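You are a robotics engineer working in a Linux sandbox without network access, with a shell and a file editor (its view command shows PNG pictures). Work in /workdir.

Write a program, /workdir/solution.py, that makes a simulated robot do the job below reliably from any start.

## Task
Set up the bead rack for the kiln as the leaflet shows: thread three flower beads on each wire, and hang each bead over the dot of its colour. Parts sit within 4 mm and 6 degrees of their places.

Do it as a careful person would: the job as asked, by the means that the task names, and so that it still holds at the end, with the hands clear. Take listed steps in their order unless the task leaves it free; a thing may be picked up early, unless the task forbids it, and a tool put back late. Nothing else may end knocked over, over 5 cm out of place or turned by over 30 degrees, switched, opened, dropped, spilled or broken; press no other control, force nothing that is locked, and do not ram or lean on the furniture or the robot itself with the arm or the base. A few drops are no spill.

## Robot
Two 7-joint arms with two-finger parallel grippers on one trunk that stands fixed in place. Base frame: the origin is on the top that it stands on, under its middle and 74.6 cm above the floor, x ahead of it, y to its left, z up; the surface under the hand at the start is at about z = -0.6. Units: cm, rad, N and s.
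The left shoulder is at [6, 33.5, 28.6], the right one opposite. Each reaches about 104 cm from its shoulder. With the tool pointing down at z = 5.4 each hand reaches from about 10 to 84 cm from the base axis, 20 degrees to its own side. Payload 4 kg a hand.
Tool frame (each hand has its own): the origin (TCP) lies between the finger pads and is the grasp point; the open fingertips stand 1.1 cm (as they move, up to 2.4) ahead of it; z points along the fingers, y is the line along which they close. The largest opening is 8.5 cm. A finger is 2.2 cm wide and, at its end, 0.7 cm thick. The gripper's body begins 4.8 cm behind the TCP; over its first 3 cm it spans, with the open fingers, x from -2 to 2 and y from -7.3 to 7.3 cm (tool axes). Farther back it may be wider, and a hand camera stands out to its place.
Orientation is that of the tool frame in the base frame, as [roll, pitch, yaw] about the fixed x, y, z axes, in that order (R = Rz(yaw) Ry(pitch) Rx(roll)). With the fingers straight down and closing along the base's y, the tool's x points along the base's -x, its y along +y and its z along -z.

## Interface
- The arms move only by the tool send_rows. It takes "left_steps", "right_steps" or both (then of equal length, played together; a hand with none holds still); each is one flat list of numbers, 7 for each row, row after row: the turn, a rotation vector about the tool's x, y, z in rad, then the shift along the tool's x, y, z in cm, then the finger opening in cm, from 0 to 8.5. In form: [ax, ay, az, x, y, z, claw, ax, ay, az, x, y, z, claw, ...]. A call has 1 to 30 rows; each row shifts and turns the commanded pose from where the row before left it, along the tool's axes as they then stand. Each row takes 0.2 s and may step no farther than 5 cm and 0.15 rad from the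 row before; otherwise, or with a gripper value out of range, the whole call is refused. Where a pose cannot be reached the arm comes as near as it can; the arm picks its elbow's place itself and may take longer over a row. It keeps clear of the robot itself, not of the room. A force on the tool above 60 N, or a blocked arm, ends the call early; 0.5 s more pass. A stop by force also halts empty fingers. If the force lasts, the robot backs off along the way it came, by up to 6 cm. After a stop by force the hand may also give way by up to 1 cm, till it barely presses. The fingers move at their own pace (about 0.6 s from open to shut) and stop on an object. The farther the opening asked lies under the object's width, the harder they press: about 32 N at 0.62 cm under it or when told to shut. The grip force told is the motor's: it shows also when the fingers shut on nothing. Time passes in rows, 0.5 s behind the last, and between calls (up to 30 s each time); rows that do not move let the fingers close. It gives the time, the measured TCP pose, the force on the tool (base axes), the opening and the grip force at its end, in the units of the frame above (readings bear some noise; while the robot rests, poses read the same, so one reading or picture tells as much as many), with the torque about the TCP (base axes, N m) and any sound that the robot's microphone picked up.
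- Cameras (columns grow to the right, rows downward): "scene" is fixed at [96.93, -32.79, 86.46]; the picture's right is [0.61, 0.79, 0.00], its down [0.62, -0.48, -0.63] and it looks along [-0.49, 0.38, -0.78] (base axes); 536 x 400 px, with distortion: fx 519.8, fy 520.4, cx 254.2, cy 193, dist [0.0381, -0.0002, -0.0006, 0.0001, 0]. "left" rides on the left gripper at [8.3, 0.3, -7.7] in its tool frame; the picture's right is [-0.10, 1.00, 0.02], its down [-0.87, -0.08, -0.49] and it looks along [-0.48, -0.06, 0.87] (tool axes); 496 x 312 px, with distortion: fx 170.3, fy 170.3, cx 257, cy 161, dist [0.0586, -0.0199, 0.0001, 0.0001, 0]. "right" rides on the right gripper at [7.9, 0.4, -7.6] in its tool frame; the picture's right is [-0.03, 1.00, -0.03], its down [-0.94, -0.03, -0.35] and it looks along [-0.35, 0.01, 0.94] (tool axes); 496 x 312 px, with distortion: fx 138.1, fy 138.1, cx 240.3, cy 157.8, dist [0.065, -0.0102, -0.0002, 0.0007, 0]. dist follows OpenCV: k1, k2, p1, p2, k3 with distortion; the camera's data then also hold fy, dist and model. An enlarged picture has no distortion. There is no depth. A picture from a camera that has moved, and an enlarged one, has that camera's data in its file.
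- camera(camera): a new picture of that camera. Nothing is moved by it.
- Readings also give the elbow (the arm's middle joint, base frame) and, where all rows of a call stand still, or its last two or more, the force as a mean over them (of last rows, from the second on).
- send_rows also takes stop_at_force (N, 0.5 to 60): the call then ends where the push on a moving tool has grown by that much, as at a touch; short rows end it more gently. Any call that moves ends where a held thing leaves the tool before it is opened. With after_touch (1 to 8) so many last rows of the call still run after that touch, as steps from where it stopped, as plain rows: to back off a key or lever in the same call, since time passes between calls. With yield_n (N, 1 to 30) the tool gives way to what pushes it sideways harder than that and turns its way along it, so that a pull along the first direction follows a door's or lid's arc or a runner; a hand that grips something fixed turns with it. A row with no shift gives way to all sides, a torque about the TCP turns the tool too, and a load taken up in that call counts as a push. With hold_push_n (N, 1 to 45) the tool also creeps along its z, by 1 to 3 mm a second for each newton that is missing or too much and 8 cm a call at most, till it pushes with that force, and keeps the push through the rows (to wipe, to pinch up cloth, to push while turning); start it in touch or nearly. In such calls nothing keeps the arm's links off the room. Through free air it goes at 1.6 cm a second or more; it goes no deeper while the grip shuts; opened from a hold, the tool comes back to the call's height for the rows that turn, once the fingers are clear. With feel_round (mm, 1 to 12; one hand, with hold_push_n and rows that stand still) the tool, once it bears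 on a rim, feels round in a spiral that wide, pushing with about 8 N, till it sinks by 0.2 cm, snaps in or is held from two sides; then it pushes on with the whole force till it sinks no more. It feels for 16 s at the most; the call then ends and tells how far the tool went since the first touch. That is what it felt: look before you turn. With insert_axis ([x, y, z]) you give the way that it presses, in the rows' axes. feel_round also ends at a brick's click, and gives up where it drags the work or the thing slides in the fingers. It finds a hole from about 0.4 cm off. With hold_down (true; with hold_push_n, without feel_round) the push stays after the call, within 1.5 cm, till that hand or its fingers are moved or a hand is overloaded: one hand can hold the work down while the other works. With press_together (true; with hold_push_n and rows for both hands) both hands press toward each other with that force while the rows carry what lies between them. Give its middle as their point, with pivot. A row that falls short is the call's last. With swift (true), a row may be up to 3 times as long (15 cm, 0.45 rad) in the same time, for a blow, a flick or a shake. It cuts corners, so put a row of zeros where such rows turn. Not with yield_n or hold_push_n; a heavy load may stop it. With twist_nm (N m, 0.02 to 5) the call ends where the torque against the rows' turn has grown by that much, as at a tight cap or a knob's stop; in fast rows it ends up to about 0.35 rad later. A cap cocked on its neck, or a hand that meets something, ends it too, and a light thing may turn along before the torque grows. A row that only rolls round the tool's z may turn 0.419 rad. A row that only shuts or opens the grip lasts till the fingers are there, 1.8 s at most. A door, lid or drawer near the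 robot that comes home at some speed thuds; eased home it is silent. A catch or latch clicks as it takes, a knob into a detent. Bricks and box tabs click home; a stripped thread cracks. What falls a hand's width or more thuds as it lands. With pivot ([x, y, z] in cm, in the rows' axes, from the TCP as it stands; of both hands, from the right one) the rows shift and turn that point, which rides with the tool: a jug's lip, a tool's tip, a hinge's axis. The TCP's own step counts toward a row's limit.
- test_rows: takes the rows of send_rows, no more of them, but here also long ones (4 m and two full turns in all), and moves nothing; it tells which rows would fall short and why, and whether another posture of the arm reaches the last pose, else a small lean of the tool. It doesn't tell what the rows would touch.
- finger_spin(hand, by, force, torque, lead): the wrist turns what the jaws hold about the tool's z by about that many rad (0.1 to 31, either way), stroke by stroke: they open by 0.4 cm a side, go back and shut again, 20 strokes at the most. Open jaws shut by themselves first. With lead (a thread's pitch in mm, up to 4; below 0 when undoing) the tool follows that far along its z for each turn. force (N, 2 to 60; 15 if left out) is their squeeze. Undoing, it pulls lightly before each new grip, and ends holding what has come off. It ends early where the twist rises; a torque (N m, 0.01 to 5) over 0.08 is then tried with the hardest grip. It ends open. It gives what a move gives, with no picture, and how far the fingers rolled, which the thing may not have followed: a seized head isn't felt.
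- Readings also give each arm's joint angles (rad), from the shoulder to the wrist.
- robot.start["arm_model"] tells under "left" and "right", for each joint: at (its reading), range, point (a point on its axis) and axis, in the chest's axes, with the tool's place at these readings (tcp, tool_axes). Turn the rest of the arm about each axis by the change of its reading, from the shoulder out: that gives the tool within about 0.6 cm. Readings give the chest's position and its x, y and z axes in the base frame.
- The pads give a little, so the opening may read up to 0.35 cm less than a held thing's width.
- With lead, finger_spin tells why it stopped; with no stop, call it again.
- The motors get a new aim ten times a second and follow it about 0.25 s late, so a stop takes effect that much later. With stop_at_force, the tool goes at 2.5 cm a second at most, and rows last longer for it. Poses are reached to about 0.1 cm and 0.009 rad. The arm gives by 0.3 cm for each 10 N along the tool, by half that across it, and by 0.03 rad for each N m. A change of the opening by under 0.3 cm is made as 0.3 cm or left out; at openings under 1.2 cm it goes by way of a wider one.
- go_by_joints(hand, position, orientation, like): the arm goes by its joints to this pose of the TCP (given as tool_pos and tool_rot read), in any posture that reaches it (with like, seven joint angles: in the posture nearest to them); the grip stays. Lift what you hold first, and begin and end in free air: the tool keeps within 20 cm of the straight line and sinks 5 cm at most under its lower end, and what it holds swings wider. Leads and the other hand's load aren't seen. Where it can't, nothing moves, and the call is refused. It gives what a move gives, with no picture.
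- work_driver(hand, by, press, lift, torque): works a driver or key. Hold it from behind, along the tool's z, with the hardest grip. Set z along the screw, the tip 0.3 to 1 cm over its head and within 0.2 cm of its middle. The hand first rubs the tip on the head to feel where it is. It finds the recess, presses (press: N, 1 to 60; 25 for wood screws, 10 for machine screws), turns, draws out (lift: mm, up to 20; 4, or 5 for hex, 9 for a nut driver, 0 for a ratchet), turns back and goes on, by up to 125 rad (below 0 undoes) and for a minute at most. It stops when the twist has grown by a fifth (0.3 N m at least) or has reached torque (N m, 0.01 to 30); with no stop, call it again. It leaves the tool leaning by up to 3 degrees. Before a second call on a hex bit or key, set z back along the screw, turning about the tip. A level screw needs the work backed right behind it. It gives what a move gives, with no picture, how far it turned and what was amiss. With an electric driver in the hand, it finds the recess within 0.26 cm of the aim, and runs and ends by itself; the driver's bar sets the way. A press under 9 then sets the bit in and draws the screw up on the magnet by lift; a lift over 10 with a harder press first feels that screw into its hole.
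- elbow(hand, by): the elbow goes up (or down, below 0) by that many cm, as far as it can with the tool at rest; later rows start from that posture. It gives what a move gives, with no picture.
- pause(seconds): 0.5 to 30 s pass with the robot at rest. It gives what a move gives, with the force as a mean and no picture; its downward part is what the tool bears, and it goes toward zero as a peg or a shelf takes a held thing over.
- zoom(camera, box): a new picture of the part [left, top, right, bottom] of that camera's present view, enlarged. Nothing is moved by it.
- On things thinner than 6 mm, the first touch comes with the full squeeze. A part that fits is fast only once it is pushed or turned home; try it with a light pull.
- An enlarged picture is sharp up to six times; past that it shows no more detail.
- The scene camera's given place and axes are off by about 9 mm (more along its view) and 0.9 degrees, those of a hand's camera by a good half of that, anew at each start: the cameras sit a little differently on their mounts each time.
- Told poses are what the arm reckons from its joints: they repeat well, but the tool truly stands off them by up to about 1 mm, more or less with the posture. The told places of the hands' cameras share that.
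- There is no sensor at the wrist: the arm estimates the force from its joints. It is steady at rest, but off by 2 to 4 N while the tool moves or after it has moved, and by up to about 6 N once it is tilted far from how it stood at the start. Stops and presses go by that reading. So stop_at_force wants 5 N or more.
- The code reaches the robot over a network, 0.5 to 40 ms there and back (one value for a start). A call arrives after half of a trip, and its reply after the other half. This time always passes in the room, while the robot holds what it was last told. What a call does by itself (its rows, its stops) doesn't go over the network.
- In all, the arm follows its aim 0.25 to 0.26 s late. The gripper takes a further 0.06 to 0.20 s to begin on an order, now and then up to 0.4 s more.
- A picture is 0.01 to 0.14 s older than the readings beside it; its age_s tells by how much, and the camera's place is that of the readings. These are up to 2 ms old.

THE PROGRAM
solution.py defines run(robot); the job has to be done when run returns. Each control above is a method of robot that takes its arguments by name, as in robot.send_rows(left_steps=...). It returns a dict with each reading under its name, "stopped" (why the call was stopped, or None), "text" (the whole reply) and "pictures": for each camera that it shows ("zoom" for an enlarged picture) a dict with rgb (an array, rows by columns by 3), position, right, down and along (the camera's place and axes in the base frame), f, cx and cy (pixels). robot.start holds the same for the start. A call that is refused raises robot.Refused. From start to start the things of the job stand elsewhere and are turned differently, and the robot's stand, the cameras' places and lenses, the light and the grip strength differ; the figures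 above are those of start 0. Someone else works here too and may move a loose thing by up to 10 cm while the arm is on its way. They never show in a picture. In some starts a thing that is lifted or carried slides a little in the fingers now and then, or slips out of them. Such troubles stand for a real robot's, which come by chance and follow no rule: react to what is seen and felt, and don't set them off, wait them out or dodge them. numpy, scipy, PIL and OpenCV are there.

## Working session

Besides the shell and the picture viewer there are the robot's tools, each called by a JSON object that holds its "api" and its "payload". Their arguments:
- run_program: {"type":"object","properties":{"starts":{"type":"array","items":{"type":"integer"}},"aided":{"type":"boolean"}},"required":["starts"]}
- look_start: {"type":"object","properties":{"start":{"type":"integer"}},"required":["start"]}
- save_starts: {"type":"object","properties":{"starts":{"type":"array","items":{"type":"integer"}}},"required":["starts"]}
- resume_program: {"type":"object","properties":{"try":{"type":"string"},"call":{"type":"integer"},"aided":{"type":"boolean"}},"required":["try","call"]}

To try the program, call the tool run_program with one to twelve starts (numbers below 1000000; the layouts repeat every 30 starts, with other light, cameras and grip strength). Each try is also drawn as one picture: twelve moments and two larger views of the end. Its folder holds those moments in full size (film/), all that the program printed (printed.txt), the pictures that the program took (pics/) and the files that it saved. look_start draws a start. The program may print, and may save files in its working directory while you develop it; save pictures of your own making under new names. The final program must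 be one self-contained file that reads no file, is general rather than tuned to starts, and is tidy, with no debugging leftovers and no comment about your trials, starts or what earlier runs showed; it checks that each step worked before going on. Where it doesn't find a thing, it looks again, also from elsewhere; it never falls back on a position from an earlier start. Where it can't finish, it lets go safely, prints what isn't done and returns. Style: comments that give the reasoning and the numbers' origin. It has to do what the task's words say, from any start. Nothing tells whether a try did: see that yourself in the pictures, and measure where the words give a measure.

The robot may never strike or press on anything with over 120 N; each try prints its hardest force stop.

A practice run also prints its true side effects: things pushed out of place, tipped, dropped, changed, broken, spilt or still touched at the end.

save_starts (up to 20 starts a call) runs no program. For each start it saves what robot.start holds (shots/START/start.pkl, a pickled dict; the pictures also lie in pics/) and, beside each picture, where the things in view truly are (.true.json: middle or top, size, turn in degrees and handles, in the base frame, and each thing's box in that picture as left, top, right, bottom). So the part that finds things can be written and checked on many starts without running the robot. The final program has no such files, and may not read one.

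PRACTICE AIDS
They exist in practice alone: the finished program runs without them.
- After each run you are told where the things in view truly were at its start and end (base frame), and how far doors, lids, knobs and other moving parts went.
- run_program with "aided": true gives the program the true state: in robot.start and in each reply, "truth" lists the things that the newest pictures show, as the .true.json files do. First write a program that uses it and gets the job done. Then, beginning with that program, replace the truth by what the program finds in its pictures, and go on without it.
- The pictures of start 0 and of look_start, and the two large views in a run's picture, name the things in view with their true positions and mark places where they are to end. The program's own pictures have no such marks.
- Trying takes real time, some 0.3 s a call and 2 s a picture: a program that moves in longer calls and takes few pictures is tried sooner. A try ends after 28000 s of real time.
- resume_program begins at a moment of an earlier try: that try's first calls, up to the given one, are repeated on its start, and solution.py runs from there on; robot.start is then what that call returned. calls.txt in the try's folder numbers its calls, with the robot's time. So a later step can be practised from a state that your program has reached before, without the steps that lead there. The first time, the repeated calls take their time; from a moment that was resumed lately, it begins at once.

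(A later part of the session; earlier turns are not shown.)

```bash
cd /workdir && cat src/40_bench.py
```

```text
class Bench:
    """What is known to stand where, and the means to move and look about among it."""

    def __init__(self, robot):
        readings = dict(robot.start)
        self.left, self.right = Hand(robot, "left", readings), Hand(robot, "right", readings)
        self.scene = Camera(robot, "scene")
        self.board = self.rack = self.palette = None    # the board stays; the foot might be moved
        self.parts = []         # all that have been seen and are in no hand

    def all(self, kind, stuff=None):
        return [part for part in self.parts if isinstance(part, kind) and stuff in (None, part.stuff)]

    def other(self, hand):
        return self.left if hand is self.right else self.right

    # --- Room for the hands

    def floor(self, points):
        """The height of the bench, board or foot under these points."""
        on_board = np.all(np.abs(self.board.local(points)[..., :2] - BOARD_MIDDLE) < BOARD_HALF, -1)
        on_foot = np.all(np.abs(self.rack.local(points)[..., :2]) < FOOT_HALF, axis=-1)
        height = np.where(on_foot, FOOT_TOP, np.where(on_board, 0, -BOARD_THICK))
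        return self.board.origin[2] + self.board.scale * height

    def obstacles(self, hand, ignoring=()):
        """Points on the edges and tops of all that this hand has to keep clear of."""
        def outline(middle, half, height):
            points = block(*np.column_stack([-half, half]), height)
            return points[np.any(np.abs(points[:, :2]) > half - 0.1, axis=1)] + [*middle, 0]

        board = [outline(BOARD_MIDDLE, BOARD_HALF, 0)]
        foot = [outline([0, 0], FOOT_HALF, FOOT_TOP)]
        for side in (-1, 1):
            board.append(outline(REST_MIDDLE + [side * REST_BAR_U, 0], REST_BAR_HALF, REST_TOP))
            foot.append(outline([side * SLOT_U, 0], RIM_HALF, RIM_TOP))
        # The leaflet is taken to stand as near as it can: right behind the board, or behind the
        # part that is to be picked up.
        leaflet = block((-LEAFLET_SPAN, LEAFLET_SPAN), 0, (0, LEAFLET_HIGH), step=1.5)
        front = min([LEAFLET_FRONT, *(self.board.local(part.centre)[1] - 2 for part in ignoring)])
        leaflet[:, 1] = front - LEAFLET_LEAN * (leaflet[:, 2] + BOARD_THICK)
        parts = [part for part in self.parts if part not in ignoring] + self.other(hand).held()
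        return np.vstack([self.board.place(np.vstack([*board, leaflet])),
                          self.rack.place(np.vstack(foot)), *(part.body() for part in parts)])

    def clearance(self, boxes, pos, axes, points):
        """The gap between a hand and the points; below zero also if it would touch the floor."""
        corners = np.where(block((0, 1), (0, 1), (0, 1), step=1), boxes[:, 1:], boxes[:, :1])
        corners = pos + corners @ axes.T
        if np.any(corners[..., 2] < self.floor(corners) + 0.1):
            return -1.0
        local = (points - pos) @ axes
        local = local[np.all(np.abs(local - [2, 0, -14]) < [10, 10, 19], axis=1)][:, None]
        outside = np.maximum(np.maximum(boxes[:, 0] - local, local - boxes[:, 1]), 0)
        return np.linalg.norm(outside, axis=2).min(initial=2.0)

    def route(self, hand, pos, axes, points, then=()):
        """Poses that lead up, across and down to this one (and allow those that come then),
        or None. It tries the direct way, a higher one, and one by way of the board's front."""
        boxes = hand_boxes(hand.asked, hand.asked)
        start, start_axes = hand.pos, hand.axes
        lowest = np.vstack([[0, 0, fingertip(0)], *(part.body() for part in hand.load)])
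        top = self.board.origin[2] + CLEAR_HEIGHT
        rise, fall = (np.r_[place[:2], max(place[2], top - (lowest @ turned[2]).min())]
                      for place, turned in ((start, start_axes), (pos, axes)))
        high = [np.r_[place[:2], max(rise[2], fall[2]) + 3] for place in (rise, fall)]
        front = self.board.at(np.clip(self.board.local((start + pos) / 2)[0], -15, 15), 6, 22)
        for across in ([(rise, start_axes), (fall, axes)],
                       [(high[0], start_axes), (high[1], axes)],
                       [(rise, start_axes), (front, start_axes), (front, axes), (fall, axes)]):
            poses = [*across, (pos, axes)]
            needed = 0.7 * min(self.clearance(boxes, *pose, points) for pose in across)
            crossing = hand.path(across)[len(hand.path(across[:1])):]
            if (all(self.clearance(boxes, *pose, points) >= needed for pose in crossing)
                    and all(self.clearance(boxes, *pose, points) > 0 for pose in across[1:])
                    and hand.can_follow(hand.path([*poses, *then]))):
                return poses
        return None

    def ranked(self, hand, options, boxes, points, roomy):
        """Of (cost, place, axes), those that the hand reaches and has room for, cheapest first.
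        Each centimetre of room that is lacking costs 10."""
        queue = [(cost, False, index) for index, (cost, _, _) in enumerate(options)]
        heapify(queue)
        while queue:
            cost, checked, index = heappop(queue)
            _, pos, axes = options[index]
            if checked:
                yield pos, axes
            elif hand.reaches(pos, axes):
                gap = self.clearance(boxes, pos, axes, points)
                if gap > roomy / 6:
                    heappush(queue, (cost + 10 * max(roomy - gap, 0), True, index))

    def go(self, hand, options, hover=0.0, boxes=None, ignoring=(), pace=1.0):
        """Goes to the best of the poses that can be had, or to hover above it; gives that pose."""
        if not self.other(hand).load:
            self.park(self.other(hand))
        points = self.obstacles(hand, ignoring)
        boxes = hand_boxes(hand.asked, hand.asked) if boxes is None else boxes
        roomy = GRIP_ROOM if hover else 2.0
        for pos, axes in islice(self.ranked(hand, options, boxes, points, roomy), 60):
            poses = self.route(hand, pos + hover * UP, axes, points, [(pos, axes)])
            if poses:
                hand.follow(poses, pace)
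                return pos, axes
        raise NoWay(f"the {hand.name} hand finds no way to where it is needed")

    def park(self, hand):
        """Ahead of its shoulder and higher than the leaflet, a hand is out of the other's way."""
        pos, axes = np.r_[hand.shoulder[:2] + [38, 7 * hand.side], 31], downward(0)
        if np.linalg.norm(hand.pos - pos) > 2:
            poses = self.route(hand, pos, axes, self.obstacles(hand))
            hand.follow(poses or [(np.r_[hand.pos[:2], pos[2]], hand.axes), (pos, axes)])
            hand.straighten()

    # --- Looking

    def look(self, hand, outline, radius, earlier=(), ignoring=()):
        """A picture of these points, from as nearly above as is handy, with nothing in the way,
        and from another side than the earlier pictures."""
        target = outline.mean(0)
        eye, camera_axes = corrected(*hand.mount, hand.correction)
        half_view = 0.9 * np.array(hand.lens["rgb"].shape[1::-1]) / 2 / hand.lens["f"]
        blockers = self.obstacles(hand, ignoring) - target
        blockers = blockers[(blockers[:, 2] > 2) & (np.linalg.norm(blockers, axis=1) < 25)]
        here, wound = hand.pos, hand.posture(hand.pos, hand.axes)[1]
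        lowest = max(self.board.origin[2] + CLEAR_HEIGHT + 2.5, target[2] + 6)
        options = []
        for heading, lean in product(self.rack.angle + np.arange(12) * np.pi / 6, (0, 0.4, -0.4)):
            axes = downward(heading, lean)
            slants = block((-0.1, 0.5), (-0.8, 0.8), step=0.2) - [np.tan(lean), 0]
            sights = UP + slants @ [level(heading), level(heading + np.pi / 2)]
            near = np.cross(blockers, unit(sights)[:, None])
            hidden = np.linalg.norm(near, axis=2).min(1, initial=9) < 1.5
            alike = [np.linalg.norm(unit(sights) - unit(old.eye - target), axis=1) for old in earlier]
            turning = abs(hand.posture(target + 15 * UP, axes)[1] - wound) / 0.7
            for height in lowest + np.array([0, 6, 13]):
                eyes = target + sights * (height + axes[2] @ eye - target[2])
                rays = (outline - eyes[:, None]) @ axes
                local = rays @ camera_axes
                # The fingers hide what lies more than 33 degrees to their side.
                shown = (np.all(np.abs(local[..., :2]) < half_view * local[..., 2:], axis=2)
                         & (rays[..., 0] > -0.65 * rays[..., 2])).mean(1)
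                places = eyes - axes @ eye
                seconds = np.maximum(np.linalg.norm(places - here, axis=1) / 22, turning)
                costs = (seconds + 30 * (1 - shown) + 6 * np.sum(slants ** 2, axis=1) + 4 * hidden
                         + 3 * abs(lean) + 0.1 * (height - lowest)
                         + sum(30 * np.maximum(0.36 - gap, 0) for gap in alike))
                options += [(cost, pos, axes) for cost, pos in zip(costs, places) if cost < 25]
        self.go(hand, options)
        return hand.look(target, radius)

    def awkward(self, hand, place):
        """How ill a hand is placed for a spot; 45 cm from the shoulder suits it most."""
        return abs(np.linalg.norm((place - hand.shoulder)[:2]) - 45) + 100 * bool(hand.load)

    def free_hand(self, place):
        return min(self.left, self.right, key=lambda hand: self.awkward(hand, place))

    def inspect(self, guess, hand=None):
        """Measures a part from two sides, if need be from a third, and notes it if it is there."""
        hand = hand or self.free_hand(guess.centre)
        self.forget(guess)
        pictures = []
        for _ in range(3):
            pictures.append(self.look(hand, guess.outline(), guess.reach + 1.5, pictures))
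            if len(pictures) > 1:
                part = guess.fitted(pictures, self.palette, *guess.doubt())
                if part.found:
                    return self.note(part.settled(self.floor(part.centre), pictures, self.palette))
                if part.match < 0.6 * part.sure:
                    break
        return None

    def forget(self, *parts):
        self.parts = [part for part in self.parts if part not in parts]

    def note(self, part):
        self.forget(*(known for known in self.parts if known.coincides(part)))
        self.parts.append(part)
        return part

    def sweeps(self, near):
        """Pictures of the whole bench: by the scene camera, by the hands from the nearest spot
        on, and by the hands again from between those spots."""
        yield [self.scene.look(self.board.at(u, 2), 19) for u in (-40, -14, 14, 40)]
        for spots in (block((-42, 42), (-7, 12), 0, step=21), block((-50, 50), (-14, 18), 0, step=20)):
            for spot in sorted(self.board.place(spots), key=lambda spot: np.linalg.norm(spot - near)):
                with suppress(NoWay):
                    yield [self.look(self.free_hand(spot), spot + 10 * np.roll(circle(8), 2, 1), 14)]

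    def search(self, spot, lacking, near):
        """Looks for parts with the spotting function until nothing is lacking, and tells whether
        that came about. lacking gives the stuffs of which parts are still missed."""
        seen, sweeps = [], self.sweeps(near)
        while lacking():
            pictures = next(sweeps, None)
            if pictures is None:
                return False
            for guess in spot(pictures, self.palette, self.board, self.rack):
                tried = sum(old.coincides(guess) for old in seen) > 1
                known = any(part.coincides(guess, 2.0) for part in self.parts)
                if guess.stuff in lacking() and not tried and not known:
                    seen.append(guess)
                    with suppress(NoWay):
                        self.inspect(guess)
        return True

    # --- Finding the foot, and with it the cameras' true places

    def find_foot(self):
        """A first idea of the foot, good to 2 cm. It is the middle of the work, ahead of the robot."""
        middle = np.array([46.0, 0.0, FOOT_TOP])
        for attempt in range(3):
            for camera in (self.scene, self.right, self.left):
                rack, _ = find_dots(camera.look(middle, 22), middle, 30, 0.15)
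                if rack:
                    return rack
            # Clear the scene camera's view, and then bring a hand's camera over the middle.
            for hand in (self.left, self.right):
                aside = 5 if attempt and hand is self.right else 36
                hand.follow([(np.array([44, aside * hand.side, 30]), downward(0))])
        raise Setback("the foot of the rack is nowhere to be seen")

    def sight_dots(self, camera):
        top = self.rack.at(0, 0, FOOT_TOP)
        picture = camera.look(top, 8.5)
        return picture, find_dots(picture, top, 12, 0.05)[1]

    def feel_foot(self, hand):
        """The height of the foot's top, by touching it with shut fingers."""
        top = self.rack.at(0, 0, FOOT_TOP) + fingertip(0) * UP
        hand.asked = 0
        hand.follow([(top + 7 * UP, hand.axes), (top + 2.2 * UP, hand.axes)])
        touched = hand.feel(-4.4 * UP, 0.15)
        height = hand.pos[2] - fingertip(0)
        hand.asked = 8.5
        hand.move_by(10 * UP)
        if not touched:
            raise Setback("the foot was not where it seemed to be")
        return height

    def calibrate(self):
        """The hands' cameras may sit a centimetre off their told places. Seeing the dots from
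        several sides and heights, and feeling the foot, pins down both them and the rack."""
        self.board = self.rack = self.find_foot()
        self.park(self.left)
        self.park(self.right)
        sightings, heights = {self.scene: [self.sight_dots(self.scene)]}, {}
        for hand in (self.left, self.right):
            outward = bearing(self.rack.origin - hand.shoulder)
            sightings[hand] = []
            # Roll of the wrist, height, and where the foot lies in the tool's x and y.
            for roll, z, x, y in ((1.2, 20, 1, 0), (1.2, 13.5, 4, -7), (0, 13.5, 3, 9),
                                  (0, 13.5, 3, -9), (-1.3, 13.5, 4, 6), (-1.3, 9, 3, -2)):
                axes = downward(outward + hand.roll_sense * roll)
                pos = self.rack.origin + z * UP - axes @ [x, y * hand.roll_sense, 0]
                with suppress(NoWay):
                    self.go(hand, [(0, pos, axes)])
                    sightings[hand].append(self.sight_dots(hand))
            if sum(bool(spots) for _, spots in sightings[hand]) < 3:
                raise Setback(f"the {hand.name} camera does not make out the dots")
            heights[hand] = self.feel_foot(hand)
            self.board = self.rack = adjust(self.rack, sightings, heights)
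        hues = [[spots[dot][4:] for seen in sightings.values() for _, spots in seen if dot in spots]
                for dot in range(9)]
        self.palette = Palette(np.array([np.median(own, axis=0) for own in hues]))

    def check_foot(self, camera):
        """Follows the foot if it has been nudged, going by those of its dots that show."""
        top, dots = self.rack.at(0, 0, FOOT_TOP), self.rack.dots() @ [1, 1j, 0]
        seen = round_spots(camera.look(top, 8.5), top, 10, 0.06)[:, :2] @ [1, 1j]
        dot, spot = np.nonzero(np.abs(dots[:, None] - seen) < 1.5)
        if len(dot) >= 4 and np.median(np.abs(dots[dot] - seen[spot])) > 0.25:
            before, after = dots[dot] - top @ [1, 1j, 0], seen[spot]
            angle = np.angle(np.vdot(before - before.mean(), after))
            middle = after.mean() - before.mean() * np.exp(1j * angle)
            self.rack = Rack([middle.real, middle.imag, self.rack.origin[2]],
                             self.rack.angle + angle, self.rack.scale)
```

```bash
cd /workdir && cat src/50_job.py
```

```text
HOVER = 3.5             # above a grip, the fingertips clear the part and the camera sees it
WIRE_GRIP = 3.3         # from the wire's middle: three beads beside the fingers then balance it
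WIRE_SLOPE = np.pi / 3  # beads slide down this surely, and the other hand still comes from above
IN_PLACE = 0.17         # leaves over half of the 4 mm allowed to the error of measuring


class Job(Bench):
    """The left hand holds a wire aslant, and the right hand threads the beads on it. The wire is
    then laid in its notches, where the beads are slid over their dots."""

    def __init__(self, robot):
        super().__init__(robot)
        self.trouble = None     # where a part was last missed

    # --- Taking and letting go

    def take(self, hand, part, options, width, opening, riders=()):
        """Grips a part by the best of these poses, after a last look at it from close by."""
        hand.asked = opening
        pos, axes = self.go(hand, options, HOVER, grip_boxes(opening, width), [part, *riders])
        picture = hand.look(part.at(part.landmark), min(part.reach, 7) + 1.2)
        seen = part.fitted([picture], self.palette, *part.play())
        self.trouble = part.centre
        self.forget(part, *riders)
        if seen.match < part.sure_close:
            raise Setback(f"a {part.name} is not where it was")
        spin = seen.axes @ part.axes.T
        pos, axes = seen.centre + spin @ (pos - part.centre), spin @ axes
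        hand.settle(pos + (HOVER - 1) * UP, axes)
        if hand.feel(pos - hand.pos, 0.5) > 0.3:
            raise Setback(f"the fingers met something beside a {part.name}")
        if abs(hand.grip(0) - width) > 0.15 + 0.1 * width:
            raise Setback(f"the fingers did not close on a {part.name}")
        hand.hold([seen, *riders])
        hand.load_width = hand.opening
        # The jaws have centred it and turned it square to them.
        own = hand.load[0]
        axis = unit(own.axis * [1, 0, 1]) * np.sign(own.axis @ [1, 0, -1])
        hand.load[0] = own.posed(own.centre * [1, 0, 1], frame(axis, np.cross([0, 1, 0], axis)))

    def remeasure(self, hand, pictures, slide, pivot):
        """Finds the held part anew: between the pads it can slide two ways and pivot. The
        pictures tell those apart poorly, so the simplest account that fits about as well is taken."""
        part, *riders = hand.held()
        shifts = hand.axes.T[::2]
        fits = [part.fitted(pictures, self.palette, *freedom) for freedom in (
            [0.1 * shifts], [slide * shifts], [slide * shifts, pivot * hand.axes[:, 1]])]
        part = next(fit for fit in fits if fit.match > max(each.match for each in fits) - 0.07)
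        if part.match > part.sure_close:
            hand.hold([part, *riders])
        return part.match > part.sure_close

    def release(self, hand, opening):
        """Opens the fingers and draws them clear. Gives the part as it was let go."""
        parts, hand.load = hand.held(), []
        self.parts += parts
        self.trouble = hand.pos
        hand.grip(opening)
        hand.move_by(HOVER * UP)
        return parts[0]

    def strain(self, hand, pos, axes):
        """What a pose costs: turning the wrist, and putting the camera out over the board's
        edge, where jars stand about."""
        _, heading, outward = hand.posture(pos, axes)
        camera = self.board.local(pos + axes @ hand.mount[0])[:2]
        overhang = max(0, *(np.abs(camera - BOARD_MIDDLE) - BOARD_HALF))
        return 0.4 * abs(heading - outward) + 0.2 * overhang

    def lengthwise_grips(self, hand, place, directions, depth):
        """Poses with the pads along a plate or wire and the fingertips this far past the place."""
        options = []
        for direction, lean in product(directions, (0, 0.15, -0.15, 0.3, -0.3, 0.45, -0.45)):
            axes = downward(bearing(direction), lean)
            pos = place - axes[:, 2] * (fingertip(0) - depth)
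            options.append((5 * abs(lean) + self.strain(hand, pos, axes), pos, axes))
        return options

    # --- Plates

    def seat_of(self, side):
        middle = self.rack.at(side * SLOT_U, 0, FOOT_TOP + PLATE_HIGH / 2)
        return Plate("wood", self.rack.scale, middle, frame(self.rack.v))

    def seated(self, plate, side):
        seat = self.seat_of(side)
        return (np.all(np.abs((plate.centre - seat.centre) @ seat.axes) < [0.5, 0.4, 0.25])
                and np.all(np.abs(plate.axis @ seat.axes[:, 1:]) < 0.04))

    def seat_plate(self, side):
        if any(self.seated(plate, side) for plate in self.all(Plate)):
            return
        self.find(spot_plates, Plate, {"wood": 2})
        plate = min((plate for plate in self.all(Plate) if not self.seated(plate, -side)),
                    key=lambda plate: np.linalg.norm(plate.centre - self.rack.origin))
        hand = self.free_hand(plate.centre)
        # The pads reach 0.6 cm past the middle notch's bottom.
        grips = self.lengthwise_grips(hand, plate.at(plate.landmark), [plate.axis, -plate.axis], 1.8)
        self.take(hand, plate, grips, PLATE_THICK * plate.scale, 2.5)
        self.lower_plate(hand, side)
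        self.release(hand, 2.5)
        plate = self.inspect(self.parts[-1], hand)
        if not plate or not self.seated(plate, side):
            raise Setback("a plate does not stand in its slot")

    def lower_plate(self, hand, side):
        def pose(way):
            return hand.pose_for(self.seat_of(side).centre, frame(way * self.rack.v))

        above = RIM_TOP - FOOT_TOP + 0.5
        _, axes = self.go(hand, [(self.strain(hand, *pose(way)), *pose(way)) for way in (1, -1)],
                          above + 1.5)
        self.check_foot(hand)
        self.remeasure(hand, [hand.look(hand.held()[0].at(Plate.landmark), 12)], 1.5, 0.25)
        pos, axes = pose(np.sign(axes[:, 0] @ self.rack.v))
        hand.settle(pos + above * UP, axes)
        hand.feel(-(above + 0.6) * UP, 0.15)
        # The rim would stop it 1 cm short. Below that the slot narrows, and a plate that is
        # a degree askew wedges there, so it is pushed on with a slight twisting to and fro.
        if 0.15 < hand.pos[2] - pos[2] < 0.8:
            twists = 0.025 * np.sin(np.linspace(0, 4 * np.pi, 17))
            places = np.linspace(hand.pos, pos - 0.3 * UP, len(twists))
            hand.send(hand.rows([(place, turn(twist * UP) @ axes)
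                                 for place, twist in zip(places, twists)]), stop_at_force=20)

    # --- Beads

    def loose(self, colour=None):
        return [bead for bead in self.all(Bead, colour)
                if not any(wire.carries(bead) for wire in self.all(Wire))]

    def bead_grips(self, hand, bead):
        """Poses that grip a bead across its petals, so that the hole stays free; then its width
        and the opening to come with. Upright and deep is best."""
        width = 2.83 * bead.scale       # 2.9 over the petals' tips, 2.76 over their flanks
        headings = self.rack.angle + np.arange(24) * np.pi / 12
        if not bead.flat:
            headings = bearing(bead.axis) + np.add.outer([0, np.pi], [0, 0.15, -0.15]).ravel()
        options = []
        for heading, lean, depth in product(headings, (0, 0.15, -0.15, 0.3, -0.3, 0.5, -0.5, 0.7),
                                            (0.5, 0.25, 0)):
            axes = downward(heading, lean)
            pos = bead.centre - axes[:, 2] * (fingertip(width) - depth * bead.scale)
            cost = 6 * abs(lean) + 4 * (0.5 - depth) + 5 * abs(axes[:, 1] @ bead.axis)
            options.append((cost + self.strain(hand, pos, axes), pos, axes))
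        return options, width, width + 0.9

    def best_grip(self, hand, bead):
        options, width, opening = self.bead_grips(hand, bead)
        return next(self.ranked(hand, options, grip_boxes(opening, width),
                                self.obstacles(hand, [bead]), GRIP_ROOM), None)

    def station(self):
        """Where the wire's tip is held for threading: in front of the foot, so that nothing can
        fall on the rack, and to its left, so that the right hand has room. The left wrist (35 cm
        farther left) stays within SIDE_ROOM, and the wire's other end 4.5 cm above the board."""
        tip = self.board.at(12, 10.5, 4.5 + WIRE_LONG * np.sin(WIRE_SLOPE))
        return np.minimum(tip, [np.inf, SIDE_ROOM - 38, np.inf])

    def handy(self, place):
        """Whether the right hand can fetch from here, upright, while the left holds the wire."""
        return (place[1] < self.station()[1] - 10
                and 28 < np.linalg.norm((place - self.right.shoulder)[:2]) < 69.5)

    def effort(self, bead):
        """0 for a bead that can be threaded from where it lies, 1 if it has to be laid ready
        first, 2 if it cannot be gripped as things stand."""
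        grip = self.best_grip(self.right, bead)
        if grip and bead.flat and self.handy(bead.centre) and grip[1][2, 2] < -np.cos(0.2):
            return 0
        return 1 if grip or self.best_grip(self.left, bead) else 2

    def lay_bead(self, hand):
        """Lays the held bead flat on a free, handy spot of the board."""
        bead = hand.load[0]
        upright = wrap(np.arctan2(bead.axis[0], -bead.axis[2]) - 0.3, np.pi) + 0.3
        # Leaning farther would bring the cameras down to the board. A bead tips back on its face
        # from up to 65 degrees, so it does the rest by itself.
        lean = np.clip(upright, -0.5, 0.75)
        tilt = abs(upright - lean)
        height = 0.15 + max(bead.scale * (BEAD_THICK / 2 * np.cos(tilt) + BEAD_RADIUS * np.sin(tilt)),
                            (fingertip(hand.opening) - bead.centre[2]) * np.cos(lean)
                            + (1.1 + abs(bead.centre[0])) * abs(np.sin(lean)))
        options = []
        for spot in self.board.place(block((-32, 4), (-5, 13), 0, step=3)):
            if self.handy(spot) and all(np.linalg.norm(spot - part.centre) > 6 for part in self.parts):
                for heading in np.arange(12) * np.pi / 6:
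                    axes = downward(self.rack.angle + heading, lean)
                    pos = spot + height * UP - axes @ bead.centre
                    far = np.linalg.norm(spot - self.board.at(-15, 10))
                    options.append((0.15 * far + self.strain(hand, pos, axes), pos, axes))
        # Room for a much wider opening is room to grip it again from any side.
        pos, _ = self.go(hand, options, 1.5, hand_boxes(hand.opening + 3, hand.opening))
        hand.feel(pos - hand.pos)
        if not self.inspect(self.release(hand, hand.opening + 1.2), hand):
            raise Setback("a bead did not stay where it was laid")

    def make_handy(self, bead, row):
        """Lays a bead ready for threading, or else lifts the wire off it that blocks it."""
        for hand in sorted((self.right, self.left), key=lambda hand: self.awkward(hand, bead.centre)):
            if self.left.load and (hand is self.left or not self.handy(bead.centre)):
                self.hang_wire(row)
            try:
                self.take(hand, bead, *self.bead_grips(hand, bead))
            except NoWay:
                continue
            return self.lay_bead(hand)
        wires = [wire for wire in self.all(Wire) if wire.hinders(bead) and not self.riders(wire)]
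        free = [later for later in range(row, 3) if not self.wire_in(later)]
        if not wires or not free:
            self.forget(bead)
            raise Setback(f"a {bead.stuff} bead cannot be gripped where it lies")
        self.take_wire(max(wires, key=lambda wire: wire.hinders(bead)), [])
        self.hang_wire(free[0])

    # --- Wires

    def riders(self, wire):
        return sorted(filter(wire.carries, self.all(Bead)), key=wire.along)

    def notches(self, row):
        """A wire as it should hang. Its axis points right, to the end that beads go on by."""
        middle = self.rack.at(0, (row - 1) * DOT_PITCH[1], WIRE_HUNG)
        return Wire("steel", self.rack.scale, middle, frame(-self.rack.u))

    def wire_in(self, row):
        goal = self.notches(row)
        return next((wire for wire in self.all(Wire)
                     if np.all(np.abs((wire.centre - goal.centre) @ goal.axes) < [3.5, 0.6, 0.8])), None)

    def next_wire(self, row):
        """The wire that was begun for this row, else the one that is most in the way of beads."""
        done = [self.wire_in(earlier) for earlier in range(row)]
        blocked = [bead for bead in self.loose()
                   if any(wire.hinders(bead) for wire in self.all(Wire)) and self.effort(bead) == 2]
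        return max((wire for wire in self.all(Wire) if wire not in done),
                   key=lambda wire: (len(self.riders(wire)), wire is self.wire_in(row),
                                     sum(map(wire.hinders, blocked)), self.board.local(wire.centre)[1]))

    def take_wire(self, wire, colours):
        """Grips a wire behind its beads, with its tip on the camera's side."""
        riders, options = self.riders(wire), []
        for way in (wire, wire.reversed()):
            order = sorted(riders, key=way.along)
            if [bead.stuff for bead in order] != colours[:len(order)]:
                continue
            for behind in np.arange(WIRE_GRIP - 0.6, 5.8, 0.3) * wire.scale:
                if not order or way.along(order[0]) + behind > 2.05:    # half a bead and a finger
                    grips = self.lengthwise_grips(self.left, way.centre - behind * way.axis,
                                                  [way.axis], 0.6)
                    off = abs(behind / wire.scale - WIRE_GRIP)
                    options += [(cost + 2 * off, pos, axes) for cost, pos, axes in grips]
        self.take(self.left, wire, options, 2 * WIRE_RADIUS * wire.scale, 1.5, riders)

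    def offer_wire(self):
        """Holds the wire up for threading, unless it already is."""
        wire = self.left.held()[0]
        if wire.axis[2] < np.sin(WIRE_SLOPE - 0.2):
            options = []
            for heading in np.arange(-2.0, -0.7, 0.15):
                axis = np.cos(WIRE_SLOPE) * level(heading) + np.sin(WIRE_SLOPE) * UP
                middle = self.station() - axis * wire.reach * wire.scale
                askew = abs(heading - bearing(-self.board.u))
                options.append((askew, *self.left.pose_for(middle, frame(axis))))
            self.go(self.left, options, pace=0.6)

    def thread(self):
        """Puts the right hand's bead over the tip of the left hand's wire, and lets it slide down."""
        left, right = self.left, self.right
        wire, *riders = left.held()
        tip, gripped = Tip(wire.stuff, wire.scale, wire.centre, wire.axes), right.load[0]

        def before_tip(gap):
            middle = tip.at([tip.reach + BEAD_THICK / 2 + gap, 0, 0])
            return right.pose_for(middle, frame(tip.axis, np.cross(tip.axis, UP)))

        # The camera cannot tell a bead that slid sideways in the fingers from one that slid
        # forward, which is harmless. So half of what it sees is believed, then all, then none.
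        for trust in (0.5, 1, 0):
            self.go(right, [(0, *before_tip(3.2))])
            picture = right.look(tip.at([tip.reach + 1.5, 0, 0]), 5)
            tip = tip.fitted([picture], self.palette, tip.axes.T[::2] * [[3], [1]],
                             [0.2 * left.axes[:, 1]])
            bead = gripped.posed(right.pos + right.axes @ gripped.centre, right.axes @ gripped.axes)
            seen = bead.fitted([picture], self.palette, right.axes.T[:2] * [[1.2], [0.3]])
            slid = (seen.centre - bead.centre) @ right.axes[:, 0]
            if not tip.found or seen.match < seen.sure_close or abs(slid) > 0.8:
                raise Setback("the bead or the wire has shifted in the fingers")
            right.load = [gripped.posed(gripped.centre + [trust * slid, 0, 0])]
            right.settle(*before_tip(0.9))
            # It goes 3.5 cm past the tip, which keeps the tip 2 cm short of the palm.
            if right.feel(-5.7 * tip.axis, 0.4) < 2.5:
                break
            right.follow([before_tip(3.2)])
        else:
            raise Setback("the bead does not go over the wire's tip")
        if np.linalg.norm(tip.at([10, 0, 0]) - wire.at([10, 0, 0])) > 0.6:      # twice the error
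            wire = wire.posed(tip.centre, tip.axes)
        bead, right.load = right.held()[0], []
        self.trouble = bead.centre
        right.grip(right.opening + 1.2)
        right.move_by(8 * wire.axis)
        # It should now rest on the fingers, 1.1 cm from the grip, or on the bead before it.
        grip = (left.pos - wire.centre) @ left.axes[:, 0] / (wire.axis @ left.axes[:, 0])
        beads = [each.posed(wire.at([(grip + 1.1) / wire.scale + (index + 0.5) * BEAD_THICK, 0, 0]),
                            wire.axes) for index, each in enumerate([*riders, bead])]
        seen = beads[-1].fitted([left.look(beads[-1].centre, 3.5)], self.palette,
                                wire.axes.T * [[1.5], [0.5], [0.5]], [0.3 * wire.axes[:, 1]])
        arrived = seen.match > seen.sure_close
        left.hold([wire, *(beads if arrived else beads[:-1])])
        if not arrived:
            raise Setback("the bead is not on the wire")

    def hang_wire(self, row):
        """Lays the left hand's wire in a row's notches."""
        left = self.left

        def pose():
            goal = self.notches(row)
            return left.pose_for(goal.centre + 0.1 * UP, goal.axes)

        self.go(left, [(0, *pose())], HOVER, pace=0.6)
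        self.check_foot(left)
        pos, axes = pose()
        left.settle(pos + (NOTCH_DEEP + 0.3) * UP, axes)
        left.feel(pos - left.pos)
        self.release(left, 1.4)

    def string_row(self, row):
        """Threads a wire and hangs it. The first bead threaded ends up at the left."""
        colours = self.palette.pattern[row][::-1]
        for _ in range(20):
            self.find(spot_wires, Wire, {"steel": 3})
            wire = None if self.left.load else self.next_wire(row)
            self.find(spot_beads, Bead, dict.fromkeys(COLOURS, 3), row + 1)
            wanted = colours[len(self.riders(wire) if wire else self.left.load[1:]):]
            choice = [min(((self.effort(bead), np.linalg.norm(bead.centre - self.rack.origin), bead)
                           for bead in self.loose(colour)), key=lambda rated: rated[:2])
                      for colour in wanted]
            awkward = [bead for effort, _, bead in choice if effort]
            if awkward:
                self.make_handy(awkward[0], row)
            elif wire and wire is self.wire_in(row) and not wanted:
                return
            elif wire:
                self.take_wire(wire, colours)
            elif wanted:
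                self.offer_wire()
                self.take(self.right, choice[0][2], *self.bead_grips(self.right, choice[0][2]))
                self.thread()
            else:
                self.hang_wire(row)
        raise Setback("the beads keep getting out of hand")

    # --- Spacing the beads on the rack

    def measure_row(self, row):
        """The hung wire and its beads from right to left, as a new picture shows them."""
        old, goal = self.wire_in(row), self.notches(row)
        riders = self.riders(old)
        picture = self.look(self.left, goal.outline(), 11.5, ignoring=self.parts)
        wire = goal.fitted([picture], self.palette, goal.axes.T[:2] * [[3], [0.5]], [0.04 * UP])
        beads = [bead.posed(wire.at([wire.along(bead) / wire.scale, 0, -BEAD_SAG]), wire.axes)
                 .fitted([picture], self.palette, goal.axes.T[:2] * [[3.5], [0.25]])
                 for bead in riders]
        beads.sort(key=goal.along, reverse=True)
        self.forget(old, *riders)
        self.trouble = goal.centre
        self.parts += [part for part in (wire, *beads) if part.match > part.sure_close]
        if not wire.found or [bead.stuff for bead in self.riders(wire)] != self.palette.pattern[row][::-1]:
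            raise Setback("a wire does not hang with its three beads")
        return wire, beads

    def slide(self, place, way, width, lift):
        """Grips what is at a place on the rack, and moves it along its wire. Lifted just clear
        of what it rests on, it drags nothing along."""
        hand = self.left
        hand.asked = width + 0.65       # any wider, and a finger would brush the next row's beads
        grips = self.lengthwise_grips(hand, place, [self.rack.u, -self.rack.u], 0.55)
        pos, axes = self.go(hand, grips, 2.5, ignoring=self.parts)
        hand.settle(pos + 2.5 * UP, axes)
        if hand.feel(pos - hand.pos, 0.5) < 0.3 and abs(hand.grip(width - 0.6) - width) < 0.3:
            hand.move_by(lift * UP)
            hand.feel(way, 0.5)
            hand.move_by(-lift * UP / 2)
        hand.grip(width + 0.65)
        hand.move_by(HOVER * UP)

    def space_row(self, row):
        """Slides beads, and the wire if it has shifted, until a picture shows all in place."""
        scale, u = self.rack.scale, self.rack.u
        thick, wall = BEAD_THICK * scale, (SLOT_U - PLATE_THICK / 2) * scale
        for _ in range(16):
            wire, beads = self.measure_row(row)
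            drift, *places = [(part.centre - self.rack.origin) @ u for part in (wire, *beads)]
            drift *= abs(drift) > IN_PLACE
            # Beads go by the wire's middle, as they will ride along when the wire is put right.
            errors = drift + DOT_PITCH[0] * scale * np.array([-1, 0, 1]) - places
            faces = np.r_[-wall - thick / 2, places, wall + thick / 2]
            gaps = np.diff(faces) - thick
            # No step is so long that it could drag the wire's end (2 cm beyond) off a plate.
            steps = np.clip(errors, np.maximum(-2 - drift, -gaps[:3]), np.minimum(2 - drift, gaps[1:]))
            index = np.abs(steps).argmax()
            if abs(drift) > 0.9 or drift and abs(steps[index]) <= IN_PLACE:
                widest = faces[gaps.argmax():][:2].mean()
                self.slide(wire.centre + (widest - drift) * u, -drift * u, 2 * WIRE_RADIUS, 0.2)
            elif abs(steps[index]) > IN_PLACE:
                # The fingers are wider than a bead, so they stand off from a close neighbour.
                aside = 0.85 * (int(gaps[index] < 1) - int(gaps[index + 1] < 1))
                place = beads[index].centre + aside * u
                place += (wire.centre - place) @ self.rack.v / 2 * self.rack.v
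                self.slide(place, steps[index] * u, 2.83 * scale, BEAD_SAG)
            elif np.abs(errors).max() <= IN_PLACE:
                return
        raise Setback("the beads do not come to rest over their dots")

    # --- The whole job

    def find(self, spot, kind, counts, enough=None):
        """Searches until all parts of a kind are accounted for; fewer may be enough for now."""
        def short(least=None):
            known = [part.stuff for part in self.parts + self.left.load + self.right.load]
            return [stuff for stuff, count in counts.items() if known.count(stuff) < (least or count)]

        if not self.search(spot, short, self.trouble) and short(enough):
            raise Setback(f"a {short(enough)[0]} {kind.name} is nowhere to be seen")

    def survey(self):
        self.calibrate()
        self.trouble = self.board.at(-20, -4)       # the plates are set out right of the foot

    def find_wires(self):
        """Measures the wires in the three grooves of their rest, from the same two pictures."""
        guesses = [Wire("steel", self.board.scale,
                        self.board.at(*REST_MIDDLE + [0, groove * REST_PITCH], WIRE_RESTING),
                        frame(-self.board.u)) for groove in (-1, 0, 1)]
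        pictures = []
        for _ in range(2):
            outline = np.vstack([wire.outline() for wire in guesses])
            pictures.append(self.look(self.left, outline, 11.5, pictures))
        for guess in guesses:
            wire = guess.fitted(pictures, self.palette, guess.axes.T[:2] * [[2.8], [0.6]], [0.04 * UP])
            if wire.found:
                self.note(wire)

    def make_row(self, row):
        if not self.all(Wire) and not self.left.load:
            self.find_wires()
        self.string_row(row)
        self.space_row(row)

    def recover(self):
        """After a setback: writes off what was dropped, and frees the hands, but for a wire."""
        for hand in (self.right, self.left):
            if hand.has_lost_load():
                self.trouble, hand.load = hand.pos, []
            if not hand.load:
                hand.grip(max(hand.asked, hand.opening + 1))
                hand.move_by(HOVER * UP * (hand.pos[2] < 25))
            elif isinstance(hand.load[0], Bead):
                self.lay_bead(hand)

    def persist(self, step, *arguments):
        """Does a step, taking it up again after setbacks. Tells whether it got done."""
        for _ in range(8):
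            try:
                step(*arguments)
                return True
            except Setback as setback:
                print(f"Setback: {setback}.")
                with suppress(Setback):
                    self.recover()
        return False


def run(robot):
    job = Job(robot)
    rows = list(enumerate(("near", "middle", "far")))
    steps = [("finding the rack", job.survey),
             ("the left plate", job.seat_plate, 1), ("the right plate", job.seat_plate, -1),
             *((f"the {name} wire", job.make_row, row) for row, name in rows),
             *((f"the last check of the {name} wire", job.make_row, row) for row, name in rows[:2])]
    while steps and job.persist(*steps[0][1:]):
        steps.pop(0)
    job.park(job.left)
    job.park(job.right)
    print("Not done: " + ", ".join(step[0] for step in steps) if steps else "The rack is set up.")
```

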